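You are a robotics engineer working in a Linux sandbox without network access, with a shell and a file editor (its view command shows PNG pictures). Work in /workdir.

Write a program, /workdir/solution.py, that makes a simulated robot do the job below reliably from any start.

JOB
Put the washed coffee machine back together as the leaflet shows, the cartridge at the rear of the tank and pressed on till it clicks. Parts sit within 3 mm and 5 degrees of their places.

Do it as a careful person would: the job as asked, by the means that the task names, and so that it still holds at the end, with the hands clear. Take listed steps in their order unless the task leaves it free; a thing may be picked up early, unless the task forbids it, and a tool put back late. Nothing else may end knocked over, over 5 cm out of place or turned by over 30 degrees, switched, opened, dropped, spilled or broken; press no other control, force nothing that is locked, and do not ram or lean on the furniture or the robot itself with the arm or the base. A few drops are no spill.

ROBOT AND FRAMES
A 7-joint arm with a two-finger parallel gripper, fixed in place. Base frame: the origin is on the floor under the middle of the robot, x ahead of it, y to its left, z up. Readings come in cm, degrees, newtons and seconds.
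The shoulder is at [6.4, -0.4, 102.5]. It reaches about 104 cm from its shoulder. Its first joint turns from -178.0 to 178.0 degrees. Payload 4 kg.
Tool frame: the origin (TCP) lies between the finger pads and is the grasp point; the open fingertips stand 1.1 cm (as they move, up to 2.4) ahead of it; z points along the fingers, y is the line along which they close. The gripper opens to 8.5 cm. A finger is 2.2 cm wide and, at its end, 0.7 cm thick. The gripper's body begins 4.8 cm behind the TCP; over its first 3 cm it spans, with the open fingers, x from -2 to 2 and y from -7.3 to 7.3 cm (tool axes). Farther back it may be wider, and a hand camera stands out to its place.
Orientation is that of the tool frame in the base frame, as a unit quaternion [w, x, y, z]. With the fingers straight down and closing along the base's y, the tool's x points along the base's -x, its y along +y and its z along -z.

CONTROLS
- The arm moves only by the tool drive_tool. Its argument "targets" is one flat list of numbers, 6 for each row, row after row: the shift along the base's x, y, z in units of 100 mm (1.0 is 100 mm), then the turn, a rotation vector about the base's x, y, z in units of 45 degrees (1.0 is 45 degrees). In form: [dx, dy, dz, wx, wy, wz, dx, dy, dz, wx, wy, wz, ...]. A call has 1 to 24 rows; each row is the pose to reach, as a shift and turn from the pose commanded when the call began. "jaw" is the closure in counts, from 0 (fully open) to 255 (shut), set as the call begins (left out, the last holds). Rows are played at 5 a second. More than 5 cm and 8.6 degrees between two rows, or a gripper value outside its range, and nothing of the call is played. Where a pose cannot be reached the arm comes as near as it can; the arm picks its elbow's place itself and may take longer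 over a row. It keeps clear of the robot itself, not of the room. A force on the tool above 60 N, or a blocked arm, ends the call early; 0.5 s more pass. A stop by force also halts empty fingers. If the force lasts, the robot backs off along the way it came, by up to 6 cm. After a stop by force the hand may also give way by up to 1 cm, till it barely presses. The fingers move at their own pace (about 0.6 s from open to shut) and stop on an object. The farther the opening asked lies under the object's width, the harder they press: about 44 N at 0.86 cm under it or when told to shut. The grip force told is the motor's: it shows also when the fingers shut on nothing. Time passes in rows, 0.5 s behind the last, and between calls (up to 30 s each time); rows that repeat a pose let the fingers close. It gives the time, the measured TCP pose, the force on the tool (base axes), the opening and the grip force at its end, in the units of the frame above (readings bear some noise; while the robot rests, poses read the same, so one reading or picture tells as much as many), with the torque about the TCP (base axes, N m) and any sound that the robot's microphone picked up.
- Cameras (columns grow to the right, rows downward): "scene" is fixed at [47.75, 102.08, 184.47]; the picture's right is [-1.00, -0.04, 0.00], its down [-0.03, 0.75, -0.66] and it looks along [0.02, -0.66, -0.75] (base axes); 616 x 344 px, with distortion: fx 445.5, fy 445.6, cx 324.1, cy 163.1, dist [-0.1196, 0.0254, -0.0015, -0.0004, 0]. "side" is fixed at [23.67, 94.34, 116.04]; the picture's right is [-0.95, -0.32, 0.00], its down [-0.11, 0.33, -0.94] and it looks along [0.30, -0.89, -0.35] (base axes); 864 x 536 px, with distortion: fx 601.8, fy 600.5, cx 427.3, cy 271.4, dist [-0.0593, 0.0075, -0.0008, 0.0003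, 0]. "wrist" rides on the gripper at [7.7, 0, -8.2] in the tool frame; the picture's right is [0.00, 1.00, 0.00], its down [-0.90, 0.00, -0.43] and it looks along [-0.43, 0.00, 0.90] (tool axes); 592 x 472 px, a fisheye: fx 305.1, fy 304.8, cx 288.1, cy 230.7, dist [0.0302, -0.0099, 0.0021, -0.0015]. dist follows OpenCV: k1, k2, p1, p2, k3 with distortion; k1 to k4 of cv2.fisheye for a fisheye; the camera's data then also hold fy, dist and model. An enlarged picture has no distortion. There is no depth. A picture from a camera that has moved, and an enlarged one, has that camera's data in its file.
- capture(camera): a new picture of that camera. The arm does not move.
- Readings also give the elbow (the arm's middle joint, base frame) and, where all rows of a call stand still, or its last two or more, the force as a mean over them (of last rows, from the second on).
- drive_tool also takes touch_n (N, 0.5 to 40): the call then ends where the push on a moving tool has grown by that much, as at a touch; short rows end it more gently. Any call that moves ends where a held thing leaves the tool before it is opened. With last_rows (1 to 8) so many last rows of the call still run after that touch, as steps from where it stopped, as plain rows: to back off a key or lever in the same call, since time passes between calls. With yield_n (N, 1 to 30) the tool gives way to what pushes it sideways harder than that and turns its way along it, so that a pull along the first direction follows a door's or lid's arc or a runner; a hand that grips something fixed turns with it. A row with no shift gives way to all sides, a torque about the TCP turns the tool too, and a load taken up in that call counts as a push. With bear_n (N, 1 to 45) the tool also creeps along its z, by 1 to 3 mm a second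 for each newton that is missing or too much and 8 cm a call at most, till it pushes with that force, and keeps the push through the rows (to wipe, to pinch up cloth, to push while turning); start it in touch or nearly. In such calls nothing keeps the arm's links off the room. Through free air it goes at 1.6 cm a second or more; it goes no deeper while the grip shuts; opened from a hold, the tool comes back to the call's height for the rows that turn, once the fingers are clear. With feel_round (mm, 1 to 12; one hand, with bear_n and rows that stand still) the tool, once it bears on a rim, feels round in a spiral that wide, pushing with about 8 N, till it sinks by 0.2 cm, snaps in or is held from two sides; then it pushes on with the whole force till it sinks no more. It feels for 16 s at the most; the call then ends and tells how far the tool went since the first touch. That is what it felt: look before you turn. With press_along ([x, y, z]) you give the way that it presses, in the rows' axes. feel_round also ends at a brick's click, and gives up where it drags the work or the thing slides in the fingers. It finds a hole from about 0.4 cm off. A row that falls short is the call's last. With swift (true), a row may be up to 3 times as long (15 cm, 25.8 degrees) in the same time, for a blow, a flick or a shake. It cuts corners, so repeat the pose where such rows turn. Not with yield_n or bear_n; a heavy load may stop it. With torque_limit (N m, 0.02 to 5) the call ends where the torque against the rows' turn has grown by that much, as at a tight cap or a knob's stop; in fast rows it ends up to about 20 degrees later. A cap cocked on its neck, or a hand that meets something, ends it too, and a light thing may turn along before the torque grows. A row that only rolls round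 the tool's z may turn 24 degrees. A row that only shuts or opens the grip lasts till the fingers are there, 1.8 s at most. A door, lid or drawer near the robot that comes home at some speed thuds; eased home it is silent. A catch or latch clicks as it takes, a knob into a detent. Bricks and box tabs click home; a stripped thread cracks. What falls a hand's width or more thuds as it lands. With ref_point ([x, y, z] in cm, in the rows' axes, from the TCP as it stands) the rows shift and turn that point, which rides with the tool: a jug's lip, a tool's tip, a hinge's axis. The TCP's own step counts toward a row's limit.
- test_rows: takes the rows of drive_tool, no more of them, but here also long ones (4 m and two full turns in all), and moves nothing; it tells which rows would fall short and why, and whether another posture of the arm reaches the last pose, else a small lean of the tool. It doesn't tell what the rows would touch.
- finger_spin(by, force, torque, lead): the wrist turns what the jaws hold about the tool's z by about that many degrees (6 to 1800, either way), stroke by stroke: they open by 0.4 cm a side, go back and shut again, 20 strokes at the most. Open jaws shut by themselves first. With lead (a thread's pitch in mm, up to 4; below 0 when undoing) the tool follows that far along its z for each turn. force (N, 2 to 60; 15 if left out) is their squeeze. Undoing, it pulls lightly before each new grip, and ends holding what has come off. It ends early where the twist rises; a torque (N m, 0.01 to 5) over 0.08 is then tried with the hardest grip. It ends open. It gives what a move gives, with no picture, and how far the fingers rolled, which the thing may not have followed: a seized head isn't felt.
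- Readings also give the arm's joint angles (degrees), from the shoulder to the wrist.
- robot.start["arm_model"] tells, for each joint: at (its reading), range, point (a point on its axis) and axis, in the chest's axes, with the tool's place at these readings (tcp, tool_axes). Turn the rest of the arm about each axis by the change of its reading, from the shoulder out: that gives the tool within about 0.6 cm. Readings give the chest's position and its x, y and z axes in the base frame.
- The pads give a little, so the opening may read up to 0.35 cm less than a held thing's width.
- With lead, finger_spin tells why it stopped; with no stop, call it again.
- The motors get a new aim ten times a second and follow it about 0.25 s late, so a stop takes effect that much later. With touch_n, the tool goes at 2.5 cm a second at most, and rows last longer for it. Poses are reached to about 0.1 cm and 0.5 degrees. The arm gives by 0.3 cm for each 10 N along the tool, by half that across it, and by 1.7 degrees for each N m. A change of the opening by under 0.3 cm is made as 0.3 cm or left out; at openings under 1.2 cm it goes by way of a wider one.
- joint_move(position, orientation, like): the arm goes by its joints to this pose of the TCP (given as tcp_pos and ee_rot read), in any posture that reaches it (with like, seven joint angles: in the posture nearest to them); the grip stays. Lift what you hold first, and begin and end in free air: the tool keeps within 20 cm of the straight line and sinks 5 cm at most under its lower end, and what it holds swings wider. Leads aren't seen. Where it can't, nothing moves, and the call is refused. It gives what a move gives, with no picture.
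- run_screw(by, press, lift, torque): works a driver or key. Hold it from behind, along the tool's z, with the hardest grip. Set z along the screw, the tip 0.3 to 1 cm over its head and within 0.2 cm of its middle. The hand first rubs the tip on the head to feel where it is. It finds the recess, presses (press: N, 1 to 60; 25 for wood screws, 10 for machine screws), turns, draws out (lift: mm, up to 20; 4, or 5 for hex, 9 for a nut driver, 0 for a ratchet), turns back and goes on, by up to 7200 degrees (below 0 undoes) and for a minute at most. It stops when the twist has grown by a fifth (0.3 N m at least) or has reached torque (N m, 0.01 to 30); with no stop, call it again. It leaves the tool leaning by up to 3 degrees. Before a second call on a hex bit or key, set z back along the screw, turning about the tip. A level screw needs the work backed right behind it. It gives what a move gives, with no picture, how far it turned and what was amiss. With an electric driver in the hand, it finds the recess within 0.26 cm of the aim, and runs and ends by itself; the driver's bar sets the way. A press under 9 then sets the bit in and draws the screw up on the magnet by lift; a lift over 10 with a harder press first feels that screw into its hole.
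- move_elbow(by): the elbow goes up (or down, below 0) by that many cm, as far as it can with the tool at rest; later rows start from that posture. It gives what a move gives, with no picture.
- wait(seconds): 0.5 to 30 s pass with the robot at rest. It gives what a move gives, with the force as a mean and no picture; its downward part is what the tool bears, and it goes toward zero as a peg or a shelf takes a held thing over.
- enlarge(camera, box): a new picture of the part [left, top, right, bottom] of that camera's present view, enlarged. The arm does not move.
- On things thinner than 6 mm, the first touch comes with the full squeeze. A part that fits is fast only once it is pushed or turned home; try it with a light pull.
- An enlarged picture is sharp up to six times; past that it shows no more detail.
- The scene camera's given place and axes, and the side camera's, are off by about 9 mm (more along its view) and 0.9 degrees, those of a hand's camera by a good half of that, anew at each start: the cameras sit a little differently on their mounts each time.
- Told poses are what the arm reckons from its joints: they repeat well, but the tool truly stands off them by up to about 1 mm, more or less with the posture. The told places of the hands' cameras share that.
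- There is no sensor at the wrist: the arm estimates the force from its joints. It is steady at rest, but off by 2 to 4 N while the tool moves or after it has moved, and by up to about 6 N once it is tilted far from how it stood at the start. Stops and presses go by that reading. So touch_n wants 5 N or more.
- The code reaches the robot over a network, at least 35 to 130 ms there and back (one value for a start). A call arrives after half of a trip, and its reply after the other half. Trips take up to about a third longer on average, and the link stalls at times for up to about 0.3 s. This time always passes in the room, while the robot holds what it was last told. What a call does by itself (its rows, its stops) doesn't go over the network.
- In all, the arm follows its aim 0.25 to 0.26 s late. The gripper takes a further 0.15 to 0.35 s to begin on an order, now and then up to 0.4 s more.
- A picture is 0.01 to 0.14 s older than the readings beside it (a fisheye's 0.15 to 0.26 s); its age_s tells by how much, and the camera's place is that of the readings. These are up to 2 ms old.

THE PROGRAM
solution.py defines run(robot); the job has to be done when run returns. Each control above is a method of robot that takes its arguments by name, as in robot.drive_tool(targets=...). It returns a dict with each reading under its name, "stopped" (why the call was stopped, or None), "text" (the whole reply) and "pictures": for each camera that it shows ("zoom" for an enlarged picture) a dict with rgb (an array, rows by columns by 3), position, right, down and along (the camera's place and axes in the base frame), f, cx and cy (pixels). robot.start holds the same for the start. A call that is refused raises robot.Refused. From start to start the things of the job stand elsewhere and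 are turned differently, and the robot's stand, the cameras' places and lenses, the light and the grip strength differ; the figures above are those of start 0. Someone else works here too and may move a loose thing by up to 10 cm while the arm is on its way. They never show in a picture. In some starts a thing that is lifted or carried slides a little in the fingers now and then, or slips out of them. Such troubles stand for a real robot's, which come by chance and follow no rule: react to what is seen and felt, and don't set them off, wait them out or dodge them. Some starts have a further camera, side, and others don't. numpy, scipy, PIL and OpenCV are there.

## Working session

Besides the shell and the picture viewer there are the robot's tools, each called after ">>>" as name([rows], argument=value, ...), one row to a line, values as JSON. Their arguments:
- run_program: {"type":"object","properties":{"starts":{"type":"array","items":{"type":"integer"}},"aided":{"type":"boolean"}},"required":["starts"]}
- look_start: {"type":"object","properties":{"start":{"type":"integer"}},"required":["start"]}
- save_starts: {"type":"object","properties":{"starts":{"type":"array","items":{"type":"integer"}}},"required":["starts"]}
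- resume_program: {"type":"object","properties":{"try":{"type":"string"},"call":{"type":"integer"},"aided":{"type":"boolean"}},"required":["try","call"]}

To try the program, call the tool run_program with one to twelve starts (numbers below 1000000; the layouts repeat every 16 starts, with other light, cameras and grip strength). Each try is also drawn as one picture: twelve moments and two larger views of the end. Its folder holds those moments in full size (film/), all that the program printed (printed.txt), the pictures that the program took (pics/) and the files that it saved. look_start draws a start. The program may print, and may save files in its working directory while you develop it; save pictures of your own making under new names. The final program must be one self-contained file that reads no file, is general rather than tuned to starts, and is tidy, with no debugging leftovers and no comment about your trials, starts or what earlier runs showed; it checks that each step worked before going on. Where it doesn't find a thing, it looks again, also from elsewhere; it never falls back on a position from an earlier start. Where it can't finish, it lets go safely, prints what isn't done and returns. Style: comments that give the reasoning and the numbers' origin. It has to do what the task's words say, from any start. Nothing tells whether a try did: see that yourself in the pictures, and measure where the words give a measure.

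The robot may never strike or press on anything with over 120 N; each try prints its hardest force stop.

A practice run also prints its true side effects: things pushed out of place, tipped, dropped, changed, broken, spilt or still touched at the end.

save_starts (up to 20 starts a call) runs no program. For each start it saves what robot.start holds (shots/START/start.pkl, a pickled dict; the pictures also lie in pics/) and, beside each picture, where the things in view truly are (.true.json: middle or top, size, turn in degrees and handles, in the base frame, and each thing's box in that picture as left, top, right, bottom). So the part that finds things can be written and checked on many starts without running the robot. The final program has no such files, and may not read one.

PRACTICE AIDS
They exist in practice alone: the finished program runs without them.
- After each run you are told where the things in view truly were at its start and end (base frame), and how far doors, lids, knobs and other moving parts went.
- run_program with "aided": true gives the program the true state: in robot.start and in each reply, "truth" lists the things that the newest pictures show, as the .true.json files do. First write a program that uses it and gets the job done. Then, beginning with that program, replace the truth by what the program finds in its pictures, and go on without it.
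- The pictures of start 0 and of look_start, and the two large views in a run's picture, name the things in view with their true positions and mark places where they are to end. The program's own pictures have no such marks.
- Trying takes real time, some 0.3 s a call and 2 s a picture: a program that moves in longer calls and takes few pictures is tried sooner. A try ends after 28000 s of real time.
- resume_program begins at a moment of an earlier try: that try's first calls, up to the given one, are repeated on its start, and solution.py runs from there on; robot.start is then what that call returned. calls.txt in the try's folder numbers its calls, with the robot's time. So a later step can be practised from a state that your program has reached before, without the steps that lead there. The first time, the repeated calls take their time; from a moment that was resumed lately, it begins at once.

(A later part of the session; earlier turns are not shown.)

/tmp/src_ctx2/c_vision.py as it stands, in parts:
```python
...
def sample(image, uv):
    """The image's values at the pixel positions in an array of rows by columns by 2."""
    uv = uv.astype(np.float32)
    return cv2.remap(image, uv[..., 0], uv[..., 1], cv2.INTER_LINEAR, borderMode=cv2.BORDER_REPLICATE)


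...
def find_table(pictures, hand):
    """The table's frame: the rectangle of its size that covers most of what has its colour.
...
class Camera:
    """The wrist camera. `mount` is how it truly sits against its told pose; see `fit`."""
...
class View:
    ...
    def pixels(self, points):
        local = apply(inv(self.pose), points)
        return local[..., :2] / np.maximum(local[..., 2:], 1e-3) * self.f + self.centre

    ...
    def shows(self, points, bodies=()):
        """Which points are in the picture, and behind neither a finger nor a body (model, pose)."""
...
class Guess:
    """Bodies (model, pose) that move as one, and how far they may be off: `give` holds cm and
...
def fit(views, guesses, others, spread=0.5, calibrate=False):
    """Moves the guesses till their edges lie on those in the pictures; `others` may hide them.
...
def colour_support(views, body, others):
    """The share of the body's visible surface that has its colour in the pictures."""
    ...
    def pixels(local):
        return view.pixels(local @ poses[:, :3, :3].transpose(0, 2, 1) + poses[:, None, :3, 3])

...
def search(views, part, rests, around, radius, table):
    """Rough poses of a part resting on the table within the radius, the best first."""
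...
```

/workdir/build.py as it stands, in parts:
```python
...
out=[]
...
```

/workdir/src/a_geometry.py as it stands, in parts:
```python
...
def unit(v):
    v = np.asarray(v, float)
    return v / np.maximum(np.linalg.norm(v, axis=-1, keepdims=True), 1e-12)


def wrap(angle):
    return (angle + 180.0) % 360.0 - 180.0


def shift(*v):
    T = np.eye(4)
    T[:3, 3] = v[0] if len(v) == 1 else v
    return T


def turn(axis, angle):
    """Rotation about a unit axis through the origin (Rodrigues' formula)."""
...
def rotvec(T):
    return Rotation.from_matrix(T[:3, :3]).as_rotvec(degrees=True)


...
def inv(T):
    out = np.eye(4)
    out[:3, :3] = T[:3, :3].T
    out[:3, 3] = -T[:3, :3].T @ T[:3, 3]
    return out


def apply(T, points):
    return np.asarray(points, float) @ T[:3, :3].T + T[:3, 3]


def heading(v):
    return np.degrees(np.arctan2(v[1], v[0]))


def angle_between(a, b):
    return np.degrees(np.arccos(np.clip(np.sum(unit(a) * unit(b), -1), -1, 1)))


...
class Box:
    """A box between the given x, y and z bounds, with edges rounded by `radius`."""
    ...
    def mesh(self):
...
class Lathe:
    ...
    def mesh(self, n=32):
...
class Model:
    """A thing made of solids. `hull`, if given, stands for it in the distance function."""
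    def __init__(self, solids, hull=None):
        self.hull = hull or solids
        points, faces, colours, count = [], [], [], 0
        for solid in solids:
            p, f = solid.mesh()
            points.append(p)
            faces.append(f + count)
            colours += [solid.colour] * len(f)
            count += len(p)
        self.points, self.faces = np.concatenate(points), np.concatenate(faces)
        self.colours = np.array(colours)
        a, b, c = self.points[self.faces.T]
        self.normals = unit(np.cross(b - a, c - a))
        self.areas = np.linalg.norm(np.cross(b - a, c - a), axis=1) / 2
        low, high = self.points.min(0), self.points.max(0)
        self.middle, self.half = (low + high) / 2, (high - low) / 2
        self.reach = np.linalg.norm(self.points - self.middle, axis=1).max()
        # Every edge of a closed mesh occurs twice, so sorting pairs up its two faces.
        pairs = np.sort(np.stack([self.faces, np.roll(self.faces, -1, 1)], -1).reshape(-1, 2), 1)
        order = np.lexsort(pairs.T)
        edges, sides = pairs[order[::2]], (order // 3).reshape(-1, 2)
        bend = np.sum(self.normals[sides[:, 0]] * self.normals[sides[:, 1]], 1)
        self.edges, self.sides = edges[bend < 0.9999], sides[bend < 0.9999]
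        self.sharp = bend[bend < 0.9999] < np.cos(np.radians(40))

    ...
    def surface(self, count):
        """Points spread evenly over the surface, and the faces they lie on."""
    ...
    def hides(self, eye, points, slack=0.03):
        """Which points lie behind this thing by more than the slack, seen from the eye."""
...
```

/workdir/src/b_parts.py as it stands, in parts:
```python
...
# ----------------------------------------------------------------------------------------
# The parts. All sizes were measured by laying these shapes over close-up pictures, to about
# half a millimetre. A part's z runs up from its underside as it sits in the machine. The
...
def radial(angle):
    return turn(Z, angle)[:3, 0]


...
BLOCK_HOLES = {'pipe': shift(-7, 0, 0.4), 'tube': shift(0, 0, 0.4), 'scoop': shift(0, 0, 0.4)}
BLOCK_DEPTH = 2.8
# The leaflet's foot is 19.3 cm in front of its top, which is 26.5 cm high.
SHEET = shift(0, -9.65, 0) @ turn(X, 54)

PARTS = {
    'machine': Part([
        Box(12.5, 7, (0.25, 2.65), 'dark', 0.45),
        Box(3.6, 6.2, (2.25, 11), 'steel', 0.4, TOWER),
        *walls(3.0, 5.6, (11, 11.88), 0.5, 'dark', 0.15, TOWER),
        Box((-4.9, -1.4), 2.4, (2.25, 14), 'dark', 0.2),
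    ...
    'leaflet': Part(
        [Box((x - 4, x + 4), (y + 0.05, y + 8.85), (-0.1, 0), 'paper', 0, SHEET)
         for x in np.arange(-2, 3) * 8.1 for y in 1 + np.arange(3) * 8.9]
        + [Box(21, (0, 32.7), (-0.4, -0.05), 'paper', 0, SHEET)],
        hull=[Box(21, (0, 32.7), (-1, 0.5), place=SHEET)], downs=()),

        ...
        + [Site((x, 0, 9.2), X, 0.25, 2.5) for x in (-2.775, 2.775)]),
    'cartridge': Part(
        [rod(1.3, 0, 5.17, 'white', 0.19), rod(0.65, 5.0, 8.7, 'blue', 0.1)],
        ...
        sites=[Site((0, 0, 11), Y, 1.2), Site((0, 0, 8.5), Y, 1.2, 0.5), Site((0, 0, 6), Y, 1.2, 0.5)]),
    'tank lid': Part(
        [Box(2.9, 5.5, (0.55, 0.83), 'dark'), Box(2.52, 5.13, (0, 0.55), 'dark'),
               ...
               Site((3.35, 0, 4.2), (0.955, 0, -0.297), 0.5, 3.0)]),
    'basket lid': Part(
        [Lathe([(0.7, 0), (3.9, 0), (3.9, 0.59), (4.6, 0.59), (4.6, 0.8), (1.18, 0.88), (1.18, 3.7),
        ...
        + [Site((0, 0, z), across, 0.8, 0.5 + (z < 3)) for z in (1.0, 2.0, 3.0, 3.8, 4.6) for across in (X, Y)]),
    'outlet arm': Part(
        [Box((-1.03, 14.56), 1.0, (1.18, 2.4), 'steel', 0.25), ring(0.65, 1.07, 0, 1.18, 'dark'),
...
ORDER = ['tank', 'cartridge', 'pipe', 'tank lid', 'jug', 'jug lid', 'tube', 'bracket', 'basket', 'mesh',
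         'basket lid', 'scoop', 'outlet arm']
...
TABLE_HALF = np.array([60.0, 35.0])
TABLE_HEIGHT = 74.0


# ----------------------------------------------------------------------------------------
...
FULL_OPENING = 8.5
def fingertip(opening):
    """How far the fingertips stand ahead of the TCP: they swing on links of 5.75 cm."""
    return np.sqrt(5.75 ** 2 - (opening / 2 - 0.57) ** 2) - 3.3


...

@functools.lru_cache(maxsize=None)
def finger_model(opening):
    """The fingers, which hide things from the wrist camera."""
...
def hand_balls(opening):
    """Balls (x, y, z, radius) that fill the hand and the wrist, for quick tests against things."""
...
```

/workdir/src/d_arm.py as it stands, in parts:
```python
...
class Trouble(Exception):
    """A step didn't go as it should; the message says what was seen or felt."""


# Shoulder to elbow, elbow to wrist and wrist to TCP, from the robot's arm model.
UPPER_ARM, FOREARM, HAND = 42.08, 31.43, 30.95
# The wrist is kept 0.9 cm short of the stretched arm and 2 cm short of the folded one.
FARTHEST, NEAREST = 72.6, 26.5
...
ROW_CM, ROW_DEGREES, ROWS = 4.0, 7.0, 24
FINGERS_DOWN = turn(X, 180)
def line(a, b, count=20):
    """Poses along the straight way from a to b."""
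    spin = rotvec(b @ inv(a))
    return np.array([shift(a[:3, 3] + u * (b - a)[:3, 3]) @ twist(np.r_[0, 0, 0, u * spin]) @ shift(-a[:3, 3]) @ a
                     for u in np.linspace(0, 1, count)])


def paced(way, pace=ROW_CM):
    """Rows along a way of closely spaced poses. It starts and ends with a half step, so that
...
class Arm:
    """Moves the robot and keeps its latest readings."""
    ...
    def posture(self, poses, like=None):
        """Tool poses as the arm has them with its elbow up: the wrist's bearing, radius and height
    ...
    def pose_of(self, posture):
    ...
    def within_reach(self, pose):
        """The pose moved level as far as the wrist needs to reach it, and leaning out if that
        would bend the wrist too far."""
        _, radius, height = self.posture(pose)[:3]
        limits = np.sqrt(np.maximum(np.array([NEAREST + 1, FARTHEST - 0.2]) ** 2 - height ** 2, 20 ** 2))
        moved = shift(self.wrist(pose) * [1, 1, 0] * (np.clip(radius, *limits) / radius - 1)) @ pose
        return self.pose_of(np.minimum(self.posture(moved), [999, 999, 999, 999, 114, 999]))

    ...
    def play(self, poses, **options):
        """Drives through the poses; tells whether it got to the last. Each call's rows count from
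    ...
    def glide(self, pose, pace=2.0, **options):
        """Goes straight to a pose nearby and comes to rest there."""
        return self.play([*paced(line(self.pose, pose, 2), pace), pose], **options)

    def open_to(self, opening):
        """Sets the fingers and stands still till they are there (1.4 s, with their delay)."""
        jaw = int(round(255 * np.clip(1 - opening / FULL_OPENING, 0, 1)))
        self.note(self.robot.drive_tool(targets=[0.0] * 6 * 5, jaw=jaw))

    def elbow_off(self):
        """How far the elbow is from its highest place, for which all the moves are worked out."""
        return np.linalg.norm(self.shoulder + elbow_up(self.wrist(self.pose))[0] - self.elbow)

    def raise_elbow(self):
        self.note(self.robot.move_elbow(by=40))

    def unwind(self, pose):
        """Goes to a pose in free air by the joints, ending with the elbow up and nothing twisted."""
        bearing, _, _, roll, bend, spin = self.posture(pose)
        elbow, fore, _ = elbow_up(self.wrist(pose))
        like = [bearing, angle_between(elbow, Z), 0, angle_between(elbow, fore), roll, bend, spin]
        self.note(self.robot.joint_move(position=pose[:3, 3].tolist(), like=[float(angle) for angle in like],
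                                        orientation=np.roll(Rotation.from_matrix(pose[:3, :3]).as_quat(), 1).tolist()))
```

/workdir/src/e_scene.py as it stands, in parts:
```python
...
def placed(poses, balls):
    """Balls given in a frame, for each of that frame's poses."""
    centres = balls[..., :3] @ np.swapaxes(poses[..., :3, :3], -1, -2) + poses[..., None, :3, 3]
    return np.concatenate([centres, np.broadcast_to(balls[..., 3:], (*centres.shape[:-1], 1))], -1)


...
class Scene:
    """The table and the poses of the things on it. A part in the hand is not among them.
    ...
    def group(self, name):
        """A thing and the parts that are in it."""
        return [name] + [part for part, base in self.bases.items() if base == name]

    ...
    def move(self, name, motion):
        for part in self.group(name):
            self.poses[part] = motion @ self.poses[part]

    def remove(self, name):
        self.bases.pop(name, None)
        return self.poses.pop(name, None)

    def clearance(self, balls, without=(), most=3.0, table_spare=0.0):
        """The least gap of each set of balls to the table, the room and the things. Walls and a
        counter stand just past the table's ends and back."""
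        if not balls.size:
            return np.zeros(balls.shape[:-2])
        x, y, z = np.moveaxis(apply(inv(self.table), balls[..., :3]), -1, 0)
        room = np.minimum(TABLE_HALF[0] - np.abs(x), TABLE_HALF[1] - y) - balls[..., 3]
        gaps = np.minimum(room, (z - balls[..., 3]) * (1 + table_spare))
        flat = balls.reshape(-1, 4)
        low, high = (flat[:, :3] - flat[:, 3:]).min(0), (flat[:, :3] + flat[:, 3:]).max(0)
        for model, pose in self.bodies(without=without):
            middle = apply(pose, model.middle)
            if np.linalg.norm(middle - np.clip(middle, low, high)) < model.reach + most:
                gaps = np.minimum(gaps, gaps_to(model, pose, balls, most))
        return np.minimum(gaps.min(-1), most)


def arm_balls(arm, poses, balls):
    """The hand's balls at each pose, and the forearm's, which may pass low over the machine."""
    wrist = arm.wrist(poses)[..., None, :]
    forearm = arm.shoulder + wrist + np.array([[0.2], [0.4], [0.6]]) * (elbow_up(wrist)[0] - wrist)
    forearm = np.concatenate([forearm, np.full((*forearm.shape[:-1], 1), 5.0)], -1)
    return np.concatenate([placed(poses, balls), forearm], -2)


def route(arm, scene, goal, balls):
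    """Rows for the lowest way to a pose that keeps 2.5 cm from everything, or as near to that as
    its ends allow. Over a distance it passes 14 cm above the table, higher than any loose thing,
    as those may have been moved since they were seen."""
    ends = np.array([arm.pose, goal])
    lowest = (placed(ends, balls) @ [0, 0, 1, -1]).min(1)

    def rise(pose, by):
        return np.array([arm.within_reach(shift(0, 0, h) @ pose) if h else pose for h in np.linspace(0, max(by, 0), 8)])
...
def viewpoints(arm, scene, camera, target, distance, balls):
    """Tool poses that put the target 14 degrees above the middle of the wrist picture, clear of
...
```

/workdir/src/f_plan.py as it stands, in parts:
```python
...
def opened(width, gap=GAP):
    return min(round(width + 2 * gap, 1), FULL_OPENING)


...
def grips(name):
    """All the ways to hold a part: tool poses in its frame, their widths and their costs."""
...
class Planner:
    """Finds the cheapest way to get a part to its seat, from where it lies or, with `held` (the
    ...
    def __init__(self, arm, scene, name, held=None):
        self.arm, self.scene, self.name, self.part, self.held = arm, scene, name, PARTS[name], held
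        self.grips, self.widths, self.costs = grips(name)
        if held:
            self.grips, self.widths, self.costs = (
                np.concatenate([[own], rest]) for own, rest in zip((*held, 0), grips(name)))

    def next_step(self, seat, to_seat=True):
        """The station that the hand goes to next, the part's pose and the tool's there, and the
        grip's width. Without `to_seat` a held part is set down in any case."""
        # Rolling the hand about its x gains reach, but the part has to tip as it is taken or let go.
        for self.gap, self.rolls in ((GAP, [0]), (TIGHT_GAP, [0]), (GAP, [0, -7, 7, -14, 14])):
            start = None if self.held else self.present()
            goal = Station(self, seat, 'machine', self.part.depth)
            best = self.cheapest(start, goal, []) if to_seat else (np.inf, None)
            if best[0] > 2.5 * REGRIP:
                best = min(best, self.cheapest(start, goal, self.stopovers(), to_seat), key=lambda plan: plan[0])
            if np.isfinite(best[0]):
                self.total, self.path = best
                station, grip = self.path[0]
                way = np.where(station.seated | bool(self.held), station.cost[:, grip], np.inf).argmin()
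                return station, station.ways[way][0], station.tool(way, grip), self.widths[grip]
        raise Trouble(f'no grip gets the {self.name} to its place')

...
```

View /workdir/tmp/a.png

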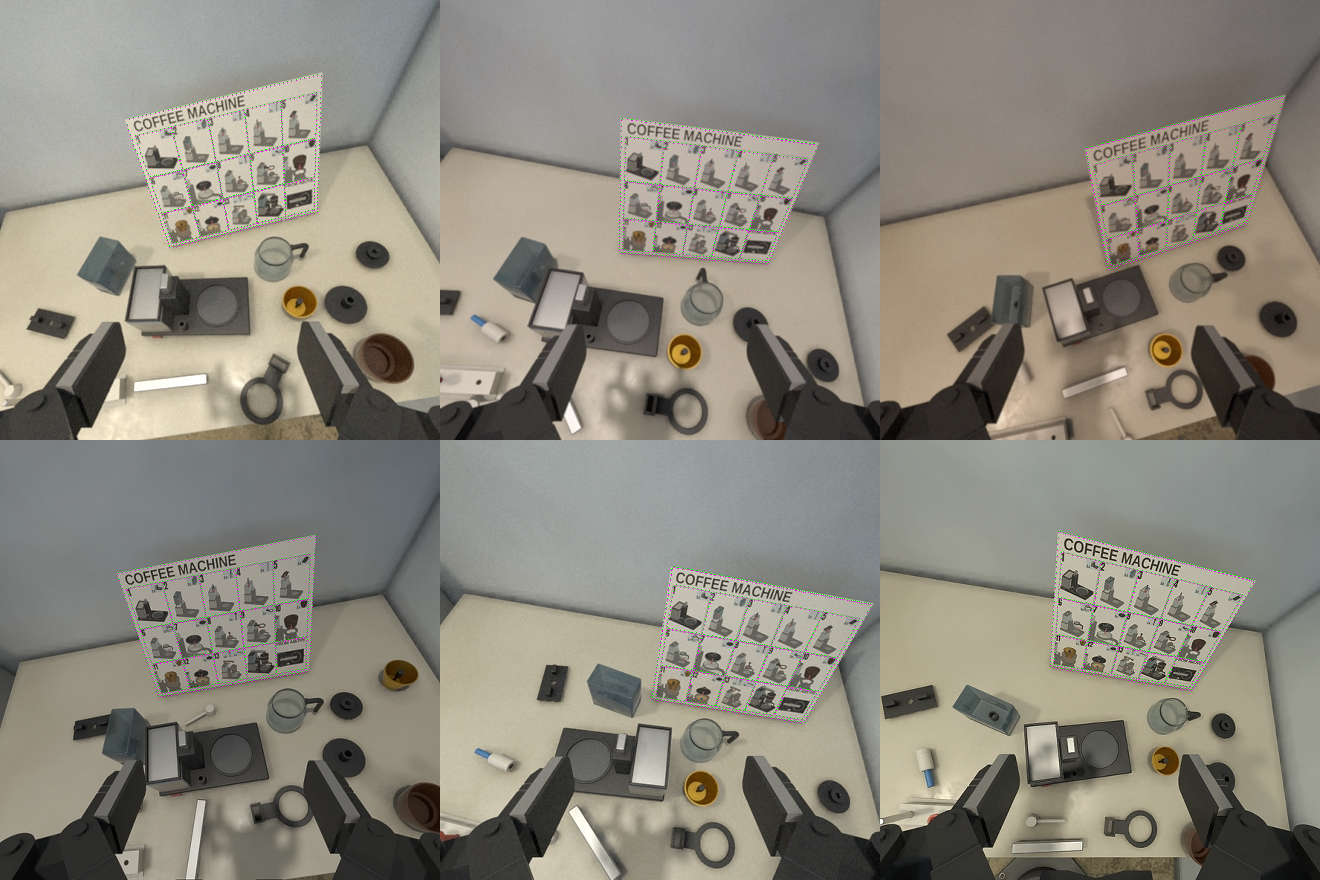

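```bash
cd /workdir && python3 - <<'EOF'
p='src/b_parts.py'; s=open(p).read()
s=s.replace("""# The leaflet's foot is 19.3 cm in front of its top, which is 26.5 cm high.
SHEET = shift(0, -9.65, 0) @ turn(X, 54)""","""# The leaflet is an A3 sheet that leans back, printed with five by three frames.
SHEET = shift(0, -7.5, 0.45) @ turn(X, 60)""")
s=s.replace("""        [Box((x - 4, x + 4), (y + 0.05, y + 8.85), (-0.1, 0), 'paper', 0, SHEET)
         for x in np.arange(-2, 3) * 8.1 for y in 1 + np.arange(3) * 8.9]
        + [Box(21, (0, 32.7), (-0.4, -0.05), 'paper', 0, SHEET)],
        hull=[Box(21, (0, 32.7), (-1, 0.5), place=SHEET)], downs=()),""","""        [Box((x - 4, x + 4), (y + 0.05, y + 8.67), (-0.1, 0), 'paper', 0, SHEET)
         for x in np.arange(-2, 3) * 8.1 for y in 0.75 + np.arange(3) * 8.72]
        + [Box(21, (0, 29.7), (-0.4, -0.05), 'paper', 0, SHEET)],
        hull=[Box(21, (-0.5, 29.7), (-1, 0.5), place=SHEET), Box(21, (0, 11), (0, 13))], downs=()),""")
s=s.replace("TABLE_HEIGHT = 74.0\n","TABLE_HEIGHT = 74.0\nTABLE_TOP = Model([Box(*TABLE_HALF, (-0.01, 0))])\n")
open(p,'w').write(s)

p='src/a_geometry.py'; s=open(p).read()
s=s.replace("""        low, high = self.points.min(0), self.points.max(0)
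""","""        outer = self.points if hull is None else np.concatenate([solid.mesh()[0] for solid in hull])
        low, high = outer.min(0), outer.max(0)
""")
open(p,'w').write(s)

p='src/e_scene.py'; s=open(p).read()
a=s.index("def route("); b=s.index("@functools.lru_cache(maxsize=None)\ndef sight_frames")
s=s[:a]+'''def route(arm, scene, goal, balls, balls_after):
    """Rows that go up and over to a pose, and rows that come down to it, where the hand has
    `balls_after`. The way is the lowest that keeps 2.5 cm from everything, or as near to that
    as its ends allow, and that over a distance stays above the scene's safe height."""
    lowest = [np.min(placed(pose, held) @ [0, 0, 1, -1]) for pose, held in ((arm.pose, balls), (goal, balls_after))]
    ends = np.array([arm.pose, goal])

    def rise(pose, by):
        return np.array([arm.within_reach(shift(0, 0, h) @ pose) if h else pose for h in np.linspace(0, max(by, 0), 8)])

    def swing(a, b):
        a, b = arm.posture(a, arm.angles), arm.posture(b)
        a[3:] = arm.angles[4:] + wrap(a[3:] - arm.angles[4:])
        return np.array([arm.pose_of(posture) for posture in np.linspace(a, b, 30)])

    near = np.linalg.norm((goal - arm.pose)[:2, 3]) < 6 and np.linalg.norm(rotvec(goal @ inv(arm.pose))) < 30
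    best = (-np.inf, None)
    for height in [0] * bool(near) + list(scene.height + np.arange(14.5, 48, 3)):
        up, down = rise(arm.pose, height - lowest[0]), rise(goal, height - lowest[1])[::-1]
        legs = [up, swing(up[-1], down[0]), down]
        poses = [np.concatenate([leg[:1], paced(leg, 2.0)]) for leg in legs]
        around = [arm_balls(arm, leg, held) for leg, held in zip(poses, (balls, balls, balls_after))]
        gaps = np.concatenate([scene.clearance(leg) for leg in around])
        gone = np.linalg.norm(np.concatenate(poses)[:, None, :3, 3] - ends[:, :3, 3], axis=-1)
        spare = np.min(gaps - np.minimum(2.5, np.min(gaps[[0, -1]] + 0.1 * gone, 1)))
        if not near:
            spare -= 0.1 * max(np.max(scene.safe_height(around[1]) - around[1] @ [0, 0, 1, -1]), 0)
        if gaps.min() > min(0.3, gaps[0], gaps[-1]) - 0.1 and spare > best[0] + 0.02:
            best = (spare, legs)
        if best[0] > -0.15:
            break
    if best[1] is None:
        raise Trouble('there is no free way for the arm')
    up, over, down = ([] if np.allclose(leg[0], leg[-1], atol=1e-3) else list(paced(leg)) for leg in best[1])
    return up + over + [best[1][2][0]], down


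'''+s[b:]
s=s.replace('''    def clearance(self''','''    def safe_height(self, balls):
        """How high each ball has to pass, given that a thing may have been moved by 10 cm since it
        was seen: over the loose parts (12 cm), and near the machine over that too. Until the
        leaflet is found, that (26 cm) may stand anywhere."""
        safe = np.full(balls.shape[:-1], self.height + (13 if 'leaflet' in self.poses else 29))
        if 'machine' in self.poses:
            top = max(apply(pose, model.points)[:, 2].max() for model, pose in self.bodies(self.group('machine')))
            outside = np.abs(apply(inv(self.poses['machine']), balls[..., :3])) - PARTS['machine'].model.half
            near = np.linalg.norm(np.maximum(outside[..., :2], 0), axis=-1) < 10 + balls[..., 3]
            safe[near] = np.maximum(safe[near], top + 1)
        return safe

    def clearance(self''')
open(p,'w').write(s)
EOF
cat > src/g_look.py <<'EOF'
from f_plan import *


# ----------------------------------------------------------------------------------------
# Looking about.
# ----------------------------------------------------------------------------------------
# A thing that is there has 0.6 to 0.9 of its edges borne out and half its surface or more in
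# its colour; a wrong guess stays under one of these.
SURE, SEEN, COLOURED = 0.58, 0.45, 0.4
# A push that has grown by this much (N) on the way down means that something is in the way.
BUMP = 12.0


def upright(model, pose):
    """A level frame under a body's middle, to turn it about."""
    return shift(*apply(pose, model.middle)[:2], apply(pose, model.points)[:, 2].min())


def offset(model, a, b, turns=1):
    """How far apart two poses of a model are: its middle (cm) and its turn (degrees)."""
    angle = np.linalg.norm(rotvec(a @ inv(b))) if turns else angle_between(a[:3, 2], b[:3, 2])
    return np.linalg.norm(apply(a, model.middle) - apply(b, model.middle)), angle


class Lookout:
    """Carries the hand about, and keeps the scene true to what the wrist camera shows."""

    def __init__(self, robot):
        self.arm = Arm(robot)
        pictures = robot.start['pictures']
        self.scene = Scene(find_table([pictures['scene'], pictures['wrist']], self.arm.pose[:3, 3]))
        self.camera = Camera(robot, self.arm.pose, self.scene.table)
        # The part in the hand, the tool's pose in its frame, and the width it is held by.
        self.held, self.grip, self.width = None, None, None
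        # Things that have to be looked for, each with the point where it was last.
        self.lost = {}

    # ------------------------------------------------------------------ getting about
    def balls(self, opening=None):
        balls = hand_balls(round(opening or self.arm.opening, 1))
        if self.held:
            points = apply(inv(self.grip), PARTS[self.held].model.surface(200)[0])
            balls = np.concatenate([balls, np.column_stack([points, np.full(len(points), 0.1)])])
        return balls

    def in_hand(self):
        return [(PARTS[self.held].model, self.arm.pose @ inv(self.grip))] if self.held else []

    def feel_held(self):
        """Notices by the fingers' opening that the part has slipped out."""
        if self.held and self.arm.opening < max(self.width - 0.6, 0.08):
            (model, pose), name = self.in_hand()[0], self.held
            self.held, self.lost[name] = None, apply(pose, model.middle)
            raise Trouble(f'the {name} has slipped out of the fingers')

    def travel(self, goal, opening=None, watch=()):
        """Goes up, over and, by feel, down to a pose. Before it goes down it sets the fingers and
        checks that the things in `watch` are still in their places."""
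        arm = self.arm
        for retries in (2, 1, 0):
            over, down = route(arm, self.scene, goal, self.balls(), self.balls(opening))
            there = arm.play(over)
            self.feel_held()
            if arm.stopped or not (there or retries):
                raise Trouble(f'the arm was stopped on its way: {arm.stopped or "out of reach"}')
            if arm.elbow_off() > 8 or not there:
                arm.raise_elbow()
            if there:
                break
        if opening:
            arm.open_to(opening)
        if watch:
            self.confirm(watch)
        if not arm.play(down + [goal], touch_n=BUMP):
            self.feel_held()
            arm.glide(shift(0, 0, 2) @ arm.pose)
            self.doubt_all()
            raise Trouble('the hand met something on its way down')

    def doubt_all(self):
        """Marks the things near the hand as lost."""
        for name, pose in self.scene.poses.items():
            if name not in self.scene.bases and np.linalg.norm((pose - self.arm.pose)[:2, 3]) < 25:
                self.lost[name] = pose[:3, 3]

    def view(self, middle, radius):
        return self.camera.view(self.arm.pose, self.arm.opening, middle, radius)

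    def look_from(self, target, distance, radius, cost):
        """A view of a target from the best place at that distance; `cost` rates poses and lines of sight."""
        opening = None if self.held else FULL_OPENING
        for distance in distance + np.arange(0, 25, 6):
            poses, strain, sights = viewpoints(self.arm, self.scene, self.camera, target, distance, self.balls(opening))
            around = placed(poses, self.balls(opening))
            low = np.max(self.scene.safe_height(around) - around @ [0, 0, 1, -1], -1, initial=0)
            if len(poses):
                best = np.argmin(strain + cost(poses, sights) + low)
                self.travel(poses[best], opening if self.arm.opening < 8 else None)
                return self.view(target, radius)
        raise Trouble('there is no place to look from')

    def look_down(self, target, distance, radius):
        return self.look_from(target, distance, radius, lambda poses, sights: angle_between(sights, -Z) / 20)

    def look_round(self, target, distance, radius, count):
        """Views from sides, and with turns of the hand, that differ as much as they can."""
        views = []

        def sameness(poses, sights):
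            cost = angle_between(sights, -Z) / 40
            if views:
                sides = np.min([angle_between(sights, target - view.pose[:3, 3]) for view in views], 0)
                turns = np.min([angle_between(poses[:, :3, 1], view.tool[:3, 1]) for view in views], 0)
                cost = cost - 2.5 * (np.minimum(sides / 40, 1) + np.minimum(turns / 70, 1))
            return cost

        for _ in range(count):
            views.append(self.look_from(target, distance, radius, sameness))
        return views

    def sweep(self, depth=-9):
        """Five views along the table, that far behind its middle line, and one towards its back."""
        table = self.scene.table
        start = np.sign(apply(inv(table), self.arm.pose[:3, 3])[0] or 1)
        shots = [((start * x, depth, 0), 54, 28, -Z) for x in (44, 22, 0, -22, -44)] + [((5, 15, 8), 62, 45, (0, 0.6, -0.8))]
        return [self.look_from(apply(table, target), distance, radius, lambda poses, sights: (
            angle_between(sights, table[:3, :3] @ way) / 12 + angle_between(poses[:, :3, 1], table[:3, 0]) / 40))
            for target, distance, radius, way in shots]

    # ------------------------------------------------------------------ finding things
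    def guess(self, name, pose=None, loose=1.0):
        """A thing, with what is in it, as it may have moved on the table or in its hole."""
        scene, model = self.scene, PARTS[name].model
        bodies = scene.bodies(scene.group(name)) if pose is None else [(model, pose)]
        pose, base = bodies[0][1], scene.bases.get(name)
        if base == 'block':
            return Guess(bodies, [0.5, 0.5, 0.05, 4, 4, 20], shift(apply(pose, 1.4 * Z)))
        # The scoop may lie with its bowl on the block's foot, 0.4 cm up.
        tilt = [0.25, 3, 3] if name == 'scoop' else [0.02, 0.2, 0.2]
        return Guess(bodies, [loose, loose, *tilt, 8 * loose], upright(model, pose))

    def others(self, name):
        return self.scene.bodies(without=[*self.scene.group(name), *self.lost]) + self.in_hand()

    def find(self, name, views, around, radius, rests):
        """Searches the views for a thing on the table, and enters it in the scene if it is there."""
        scene, part, others = self.scene, PARTS[name], self.others(name)
        model, tried, best = part.model, [], None
        for pose in search(views, part, rests, around, radius, scene.table):
            points = apply(pose, model.surface(60)[0])
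            if any(np.less(offset(model, pose, other, part.turns), (1.2, 15)).all() for other in tried) or any(
                    np.mean(body.distance(apply(inv(place), points)) < 0) > 0.2 for body, place in others):
                continue
            guess = self.guess(name, pose)
            fit(views, [guess], others, max(0.9, model.reach / 18))
            tried += [pose, guess.pose]
            if (guess.support > (best.support if best else SURE)
                    and colour_support(views, guess.bodies[0], others) > COLOURED):
                best = guess
            if len(tried) >= (8 if best else 24):
                break
        if best:
            if name in scene.poses and part.turns == 2 and (inv(best.pose) @ scene.poses[name])[0, 0] < 0:
                best.move(best.pose @ turn(Z, 180) @ inv(best.pose))
            scene.poses.setdefault(name, best.pose)
            scene.move(name, best.pose @ inv(scene.poses[name]))
            self.lost.pop(name, None)
        return best is not None

    def find_in_block(self, name, views):
        """Checks the block's hole for the pipe or the tube; the pipe tells which end is which."""
        scene, found = self.scene, []
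        for way in (np.eye(4), turn(Z, 180)):
            block = scene.poses['block'] @ way
            guess = Guess([(PARTS[name].model, block @ BLOCK_HOLES[name])], [0.2, 0.2, 0.1, 2, 2, 0], block @ BLOCK_HOLES[name])
            fit(views, [guess], self.others(name), 0.4)
            found.append((guess.support, guess.pose, block))
        support, pose, block = max(found, key=lambda entry: entry[0])
        if support > SEEN:
            scene.poses[name], scene.bases[name] = pose, 'block'
            if name == 'pipe':
                scene.poses['block'] = block
            self.lost.pop(name, None)
        return support > SEEN

    def tell_ends(self, name):
        """Looks at the mark of a part whose ends are much alike, and turns its pose round if need be:
        the tank's white spigot is lighter than its floor, the outlet's nozzle redder than its socket."""
        model, pose = self.scene.bodies([name])[0]
        channel, clear = {'white': (0, 0.15), 'red': (1, 0.1)}[PARTS[name].mark]
        points, face = model.surface(4000)
        marked = np.flatnonzero(model.colours[face] == PARTS[name].mark)
        points, face = points[marked], face[marked]
        flip = shift(model.middle) @ turn(Z, 180) @ shift(-model.middle)
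        middle, distance, eyes = apply(pose, model.middle), 28, []

        def visible(eye, pose):
            local = apply(inv(pose), eye)
            seen = (model.normals[face] @ unit(local - points.mean(0)) > 0.2) & ~model.hides(local, points)
            for body, place in self.others(name):
                seen &= ~body.hides(apply(inv(place), eye), apply(inv(place) @ pose, points))
            return seen

        def hidden(poses, sights):
            ways, index = np.unique(np.round(sights, 2), axis=0, return_inverse=True)
            counts = np.array([min(visible(middle - distance * way, pose @ end).sum() for end in (np.eye(4), flip))
                               for way in ways])
            again = sum(angle_between(sights, middle - eye) < 15 for eye in eyes)
            return 6 * (1 - counts / max(counts.max(), 1))[index] + 3 * again

        for _ in range(3):
            view = self.look_from(middle, distance, model.reach + 2, hidden)
            eyes.append(view.pose[:3, 3])
            self.refit(name, [view])
            tones_seen = []
            for end in (self.scene.poses[name], self.scene.poses[name] @ flip):
                spots = apply(end, points[visible(eyes[-1], end)])
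                spots = spots[view.shows(spots)]
                tones_seen.append(sample(view.tone, view.pixels(spots)[None])[0, :, channel].mean() if len(spots) else np.nan)
            if abs(tones_seen[0] - tones_seen[1]) > clear:
                self.scene.poses[name] = self.scene.poses[name] @ (flip if tones_seen[0] < tones_seen[1] else np.eye(4))
                return
        raise Trouble(f"the ends of the {name} can't be told apart")

    def refit(self, name, views, spread=0.6):
        """Corrects a thing's pose by these views; tells how far it was off (cm)."""
        guess, before = self.guess(name), self.scene.poses[name]
        fit(views, [guess], self.others(name), spread)
        if guess.support < SEEN:
            self.lost[self.scene.bases.get(name, name)] = before[:3, 3]
            raise Trouble(f'the {name} is not where it was')
        self.scene.move(name, guess.motion)
        far, angle = offset(PARTS[name].model, before, guess.pose, PARTS[name].turns)
        return far + np.radians(angle) * PARTS[name].model.reach

    def confirm(self, names):
        """Checks, from where the hand is, those of these things that it has well in view."""
        for name in dict.fromkeys(self.scene.bases.get(name, name) for name in names):
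            model, pose = self.scene.bodies([name])[0]
            middle = apply(pose, model.middle)
            local = apply(inv(self.arm.pose @ self.camera.on_tool), middle)
            if angle_between(local, Z) < 40 and self.refit(name, [self.view(middle, model.reach + 3)], 0.8) > 1.2:
                raise Trouble(f'the {name} has been moved')

    def survey(self):
        """Finds all the things, and with them how the camera sits on its mount."""
        arm, scene = self.arm, self.scene
        if arm.elbow_off() > 5:
            # The joints may swing the hand 20 cm aside, so this is done high over the table's front.
            free = arm.within_reach(shift(apply(scene.table, (0, -28, 42))) @ turn(Z, heading(scene.table[:3, 1])) @ FINGERS_DOWN)
            arm.glide(shift(0, 0, max(free[2, 3] - arm.pose[2, 3], 0)) @ arm.pose, ROW_CM)
            arm.unwind(free)
        views = self.sweep()
        for name in ('leaflet', 'machine'):
            if not self.find(name, views, scene.table[:3, 3], 70, PARTS[name].rests[:1]):
                self.lost[name] = scene.table[:3, 3]
        self.find_lost()
        close = self.calibrate()
        for name in ['block'] + ORDER:
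            found = name in ('pipe', 'tube') and 'block' in scene.poses and self.find_in_block(name, views)
            if not (found or self.find(name, views, scene.table[:3, 3], 70, PARTS[name].rests[:1])):
                self.lost[name] = scene.table[:3, 3]
        # All the things together, seen from near and far, give the mount more exactly still.
        names = [name for name in scene.poses if name not in scene.bases]
        guesses = [self.guess(name, loose=0.5) for name in names]
        fit(views + close, guesses, [], 0.25, calibrate=True)
        for name, guess in zip(names, guesses):
            scene.move(name, guess.motion)
        scene.table[2, 3] = scene.poses['machine'][2, 3]
        edges = Guess([(TABLE_TOP, scene.table)], [2, 2, 0, 0, 0, 2], scene.table)
        fit(views, [edges], scene.bodies(), 2.0)
        if edges.support > SEEN:
            scene.table[:] = edges.pose

    def calibrate(self):
        """Fits the camera's mount to five views of the machine, and returns these."""
        scene = self.scene
        for _ in range(3):
            views = self.look_round(apply(scene.poses['machine'], 8 * Z), 36, 17, 5)
            guess = Guess(scene.bodies(['machine']), [1, 1, 0, 0, 0, 3], scene.poses['machine'])
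            fit(views, [guess], [], 0.8, calibrate=True)
            # Had it been moved in between, no one pose would suit nearly all of its edges.
            if guess.support > 0.7:
                scene.table[2, 3] = guess.pose[2, 3]
                scene.poses['machine'] = guess.pose
                return views
            self.camera.mount = np.eye(4)
            self.lost['machine'] = guess.pose[:3, 3]
            self.find_lost()
        raise Trouble("the machine's pictures don't agree with each other")

    def find_lost(self):
        """Looks for each lost thing round its last place, from two sides, then all over the table."""
        scene = self.scene
        while self.lost:
            name, around = next(iter(self.lost.items()))
            around, rests = np.r_[around[:2], scene.height], PARTS[name].rests
            views = [self.look_down(around, 38 + PARTS[name].model.reach, 16 + PARTS[name].model.reach)]
            if self.find(name, views, around, 14, rests):
                continue
            views = self.look_round(around, 44, 24, 2)
            if self.find(name, views, around, 20, rests):
                continue
            if not any(self.find(name, self.sweep(depth), scene.table[:3, 3], 70, rests) for depth in (-14, 6)):
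                del self.lost[name]
                scene.remove(name)
                if name != 'leaflet':
                    raise Missing(f'the {name} is nowhere to be seen')
EOF
python3 - <<'EOF'
p='/workdir/src/d_arm.py'; s=open(p).read()
s=s.replace('''seen or felt."""
''','''seen or felt."""


class Missing(Trouble):
    """A thing can't be found, so that trying again is of no use."""
''')
open(p,'w').write(s)
EOF
cat > src/h_job.py <<'EOF'
from g_look import *


# ----------------------------------------------------------------------------------------
# The job.
# ----------------------------------------------------------------------------------------
# The force reading is off by up to 4 N in motion, so a touch counts from this much (N) on.
TOUCH = 7.0
# Steps of a quarter centimetre (cm a row): the arm runs on by one and a quarter after a touch, 10 N.
CREEP = 0.25
# A part waits this far (cm) over the rim of its seat while the camera lines it up.
HOVER = 1.2


class Job(Lookout):
    def __init__(self, robot):
        super().__init__(robot)
        self.ends_told = set()

    # ------------------------------------------------------------------ seats
    def seat(self, name):
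        """Where a part is to go: its place in the machine, moved as its carrier stands off its own."""
        poses, part = self.scene.poses, PARTS[name]
        pose = poses['machine'] @ part.seat
        if part.carrier not in self.scene.bases or self.scene.bases[part.carrier] != 'machine':
            return pose
        carrier = PARTS[part.carrier]
        entry = apply(part.seat, part.depth * Z)
        origin = apply(poses[part.carrier] @ inv(carrier.seat), entry) if carrier.turns else apply(
            poses[part.carrier], (0, 0, entry[2] - carrier.seat[2, 3]))
        towards = poses[part.carrier if carrier.turns else 'machine'][:3, 0]
        if name == 'outlet arm':
            towards = apply(poses['basket lid'], 3.7 * Z) - origin
        return shift(*origin[:2], pose[2, 3]) @ turn(Z, heading(towards))

    def station_pose(self, name, station):
        if station.base == 'block':
            old = station.planner.block
            return self.scene.poses['block'] @ inv(old) @ station.pose
        return self.seat(name) if station.base else station.pose

    def seated_guess(self, name, loose=1.0):
        """A part in the machine, as far as it may stand off its place there."""
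        model, pose = self.scene.bodies([name])[0]
        if name == 'pipe':
            return Guess([(model, pose)], loose * np.array([0.1, 0.1, 0.1, 1.5, 1.5, 0]), shift(apply(pose, Z)))
        return Guess([(model, pose)], loose * np.array([0.2, 0.2, 0.1, 0.5, 0.5, 2]), upright(model, pose))

    # ------------------------------------------------------------------ the part in the hand
    def refit_held(self, view):
        """Corrects how the part sits in the hand. The pads centre it between them; it can only
        slide along them and swing about the line along which they close."""
        (model, pose), pads = self.in_hand()[0], self.arm.pose @ shift(0, 0, fingertip(self.arm.opening) - 0.6)
        others, best = self.scene.bodies(), None
        for drop, swing in [(0, 0)] + [(drop, swing) for drop in (0, 0.6) for swing in (0, -8, 8, -18, 18)][1:]:
            start = shift(0, 0, -drop) @ pads @ turn(Y, swing) @ inv(pads) @ pose
            guess = Guess([(model, start)], [0.25, 0.05, 0.25, 1, 4, 1.5], pads)
            fit([view], [guess], others, 0.35)
            if best is None or guess.support > best.support + 0.04:
                best = guess
            if best.support > 0.65 and not (drop or swing):
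                break
        if best.support > 0.35:
            self.grip = inv(best.pose) @ self.arm.pose
        return best.support

    def look_at_held(self):
        model, pose = self.in_hand()[0]
        return self.refit_held(self.view(apply(pose, model.middle), model.reach + 1))

    # ------------------------------------------------------------------ taking and putting
    def take(self, name):
        arm, scene, model = self.arm, self.scene, PARTS[name].model
        station, pose, tool, width, grip = Planner(arm, scene, name).next_step(self.seat(name))
        aim = inv(scene.poses[name]) @ tool
        self.travel(tool @ shift(0, 0, -station.approach), opened(width, station.gap), [name, 'machine'])
        # It is looked at twice more on the way in, as it may be moved at any time.
        for back in (2.5, 0):
            middle = apply(scene.poses[name], model.middle)
            if self.refit(name, [self.view(middle, model.reach + 1.5)], 0.5) > 1.0:
                raise Trouble(f'the {name} has been moved')
            goal = scene.poses[name] @ aim
            beside = goal @ shift(0, 0, (inv(goal) @ arm.pose)[2, 3])
            rows = [*paced(line(arm.pose, beside, 2), 0.4), *paced(line(beside, goal @ shift(0, 0, -back), 2), 0.45)]
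            arm.play(rows + rows[-1:], touch_n=TOUCH)
            short = -(inv(goal) @ arm.pose)[2, 3] - back
            if short > 0.3:
                arm.glide(goal @ shift(0, 0, -station.approach))
                self.doubt_all()
                raise Trouble(f'the fingers met something {short:.1f} cm short of the {name}')
        arm.open_to(max(width - 1.2, 0))
        if not -0.45 < arm.opening - width < 0.35 or arm.opening < 0.08:
            felt = arm.opening
            self.let_go(width, station)
            self.lost[scene.bases.get(name, name)] = middle
            raise Trouble(f'the fingers shut to {felt:.1f} cm on the {name}, not to {width:.1f}')
        scene.remove(name)
        self.held, self.grip, self.width = name, grip, arm.opening
        arm.glide(shift(0, 0, station.depth + HOVER) @ arm.pose, 1.0)
        self.feel_held()
        self.look_at_held()

    def let_go(self, width, station):
        """Opens the fingers and draws them back along their length."""
        self.arm.open_to(opened(width, station.gap) + 0.1)
        self.held = None
        self.arm.glide(self.arm.pose @ shift(0, 0, -station.approach), 1.0)

    def put(self, name):
        arm, scene = self.arm, self.scene
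        station, pose, tool, width, _ = Planner(arm, scene, name, (self.grip, self.width)).next_step(self.seat(name))
        fall = (pose - station.pose)[2, 3]
        likeness, roll = inv(station.pose) @ shift(0, 0, -fall) @ pose, inv(pose @ self.grip) @ tool

        def tool_at(height):
            return shift(0, 0, height) @ self.station_pose(name, station) @ likeness @ self.grip @ roll

        hover = station.depth + HOVER
        self.travel(tool_at(hover), watch=[station.base or 'machine'])
        for _ in range(3):
            self.line_up(name, station)
            miss = inv(tool_at(hover)) @ arm.pose
            far, angle = np.linalg.norm(miss[:3, 3]), np.linalg.norm(rotvec(miss))
            if far > 2 or angle > 12:
                raise Trouble(f'the {name} is {far:.1f} cm and {angle:.0f} degrees off its line')
            arm.glide(tool_at(hover), 0.5)
            if far < 0.3 and angle < 1.5:
                break
        clicks = arm.clicks
        left = self.lower(name, station, tool_at, fall)
        if name == 'cartridge' and station.base == 'machine':
            self.press(clicks)
        self.let_go(width, station)
        scene.poses[name] = self.station_pose(name, station) @ likeness
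        if station.base:
            scene.bases[name] = station.base
        if station.base == 'machine':
            self.inspect(name)

    def line_up(self, name, station):
        """Measures the part in the hand and what it is to go into, in one picture."""
        scene, part = self.scene, PARTS[name]
        model, pose = self.in_hand()[0]
        entry = apply(self.station_pose(name, station), station.depth * Z)
        view = self.view((entry + apply(pose, model.middle)) / 2, max(model.reach + 2, 7))
        self.refit_held(view)
        if station.base:
            self.refit(station.base, [view], 0.35)
        if station.base == 'machine':
            for guide in {part.carrier, {'tank lid': 'pipe', 'outlet arm': 'basket lid'}.get(name)} & set(scene.bases):
                guess = self.seated_guess(guide)
                fit([view], [guess], self.others(guide), 0.2)
                if guess.support > SEEN:
                    scene.poses[guide] = guess.pose

    def lower(self, name, station, tool_at, fall):
        """Lowers the part by feel. Where it stops on a rim it is tried again a little to the side."""
        arm, depth = self.arm, station.depth
        lead = np.zeros(3)
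        if name == 'tank lid' and station.base == 'machine':
            # The pipe may lean by half a centimetre; the lid's hole fetches it and sets it upright.
            lead[:2] = (apply(self.scene.poses['pipe'], 11.7 * Z) - self.seat(name)[:3, 3])[:2]
        end = fall or -0.15
        for side in [np.zeros(3)] + [radius * radial(angle) for radius in (0.15, 0.3) for angle in (0, 180, 90, 270, 45, 225, 135, 315)]:
            heights = np.r_[np.arange((arm.pose - tool_at(0))[2, 3], end, -CREEP), end, end]
            arm.play([shift(side + lead * np.clip((height - 1.0) / 0.8, 0, 1)) @ tool_at(height) for height in heights], touch_n=TOUCH)
            self.feel_held()
            left = (arm.pose - tool_at(0))[2, 3]
            if left < fall + (1.0 if name == 'cartridge' else 0.3) or not station.base:
                return left
            arm.glide(shift(0, 0, 0.6) @ arm.pose, 0.5)
        arm.glide(tool_at(depth + HOVER), 1.0)
        raise Trouble(f'the {name} stops {left:.1f} cm over its seat')

    def press(self, clicks):
        arm = self.arm
        start = arm.pose
        for force in (15, 25, 35, 45):
            if arm.clicks > clicks:
                break
            arm.play([arm.pose] * 8, bear_n=force, press_along=[0, 0, -1])
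        arm.glide(shift(0, 0, 0.0) @ arm.pose)

    def inspect(self, name):
        model, pose = self.scene.bodies([name])[0]
        view = self.view(apply(pose, model.middle), model.reach + 2)
        guess = self.seated_guess(name, 2)
        fit([view], [guess], self.others(name), 0.3)
        if guess.support > SEEN:
            self.scene.poses[name] = guess.pose
        return guess.support

    def assemble(self, name):
        troubles = 0
        while self.scene.bases.get(name) != 'machine':
            try:
                self.find_lost()
                if self.held:
                    self.put(name)
                    continue
                if PARTS[name].mark and name not in self.ends_told:
                    self.tell_ends(name)
                    self.ends_told.add(name)
                self.take(name)
            except Missing:
                raise
            except Trouble as trouble:
                print(f'{name}: {trouble}')
                troubles += 1
                if troubles > 5:
                    raise


def run(robot):
    job = Job(robot)
    job.survey()
    for name in ORDER:
        job.assemble(name)
EOF
python3 - <<'EOF'
p='/workdir/src/f_plan.py'; s=open(p).read()
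s=s.replace("station.tool(way, grip), self.widths[grip]","station.tool(way, grip), self.widths[grip], self.grips[grip]")
s=s.replace("        self.grips, self.widths, self.costs = grips(name)\n","        self.grips, self.widths, self.costs = grips(name)\n        self.block = scene.poses.get('block')\n")
open(p,'w').write(s)
EOF
cat build.py
```

```text
"""python3 build.py [extra files]: joins src/[a-f]_*.py (and dev extras) into solution.py"""
import sys,glob,re
files=sorted(glob.glob('/workdir/src/[a-z]_*.py'))+sys.argv[1:]
out=[]
for f in files:
    s=open(f).read()
    s=re.sub(r'^from [a-z]_\w+ import \*\n+','',s,flags=re.M)
    out.append(s.strip('\n')+'\n')
open('/workdir/solution.py','w').write('\n\n'.join(out))
compile(open('/workdir/solution.py').read(),'solution.py','exec')
print(sum(o.count('\n') for o in out),'lines')
```

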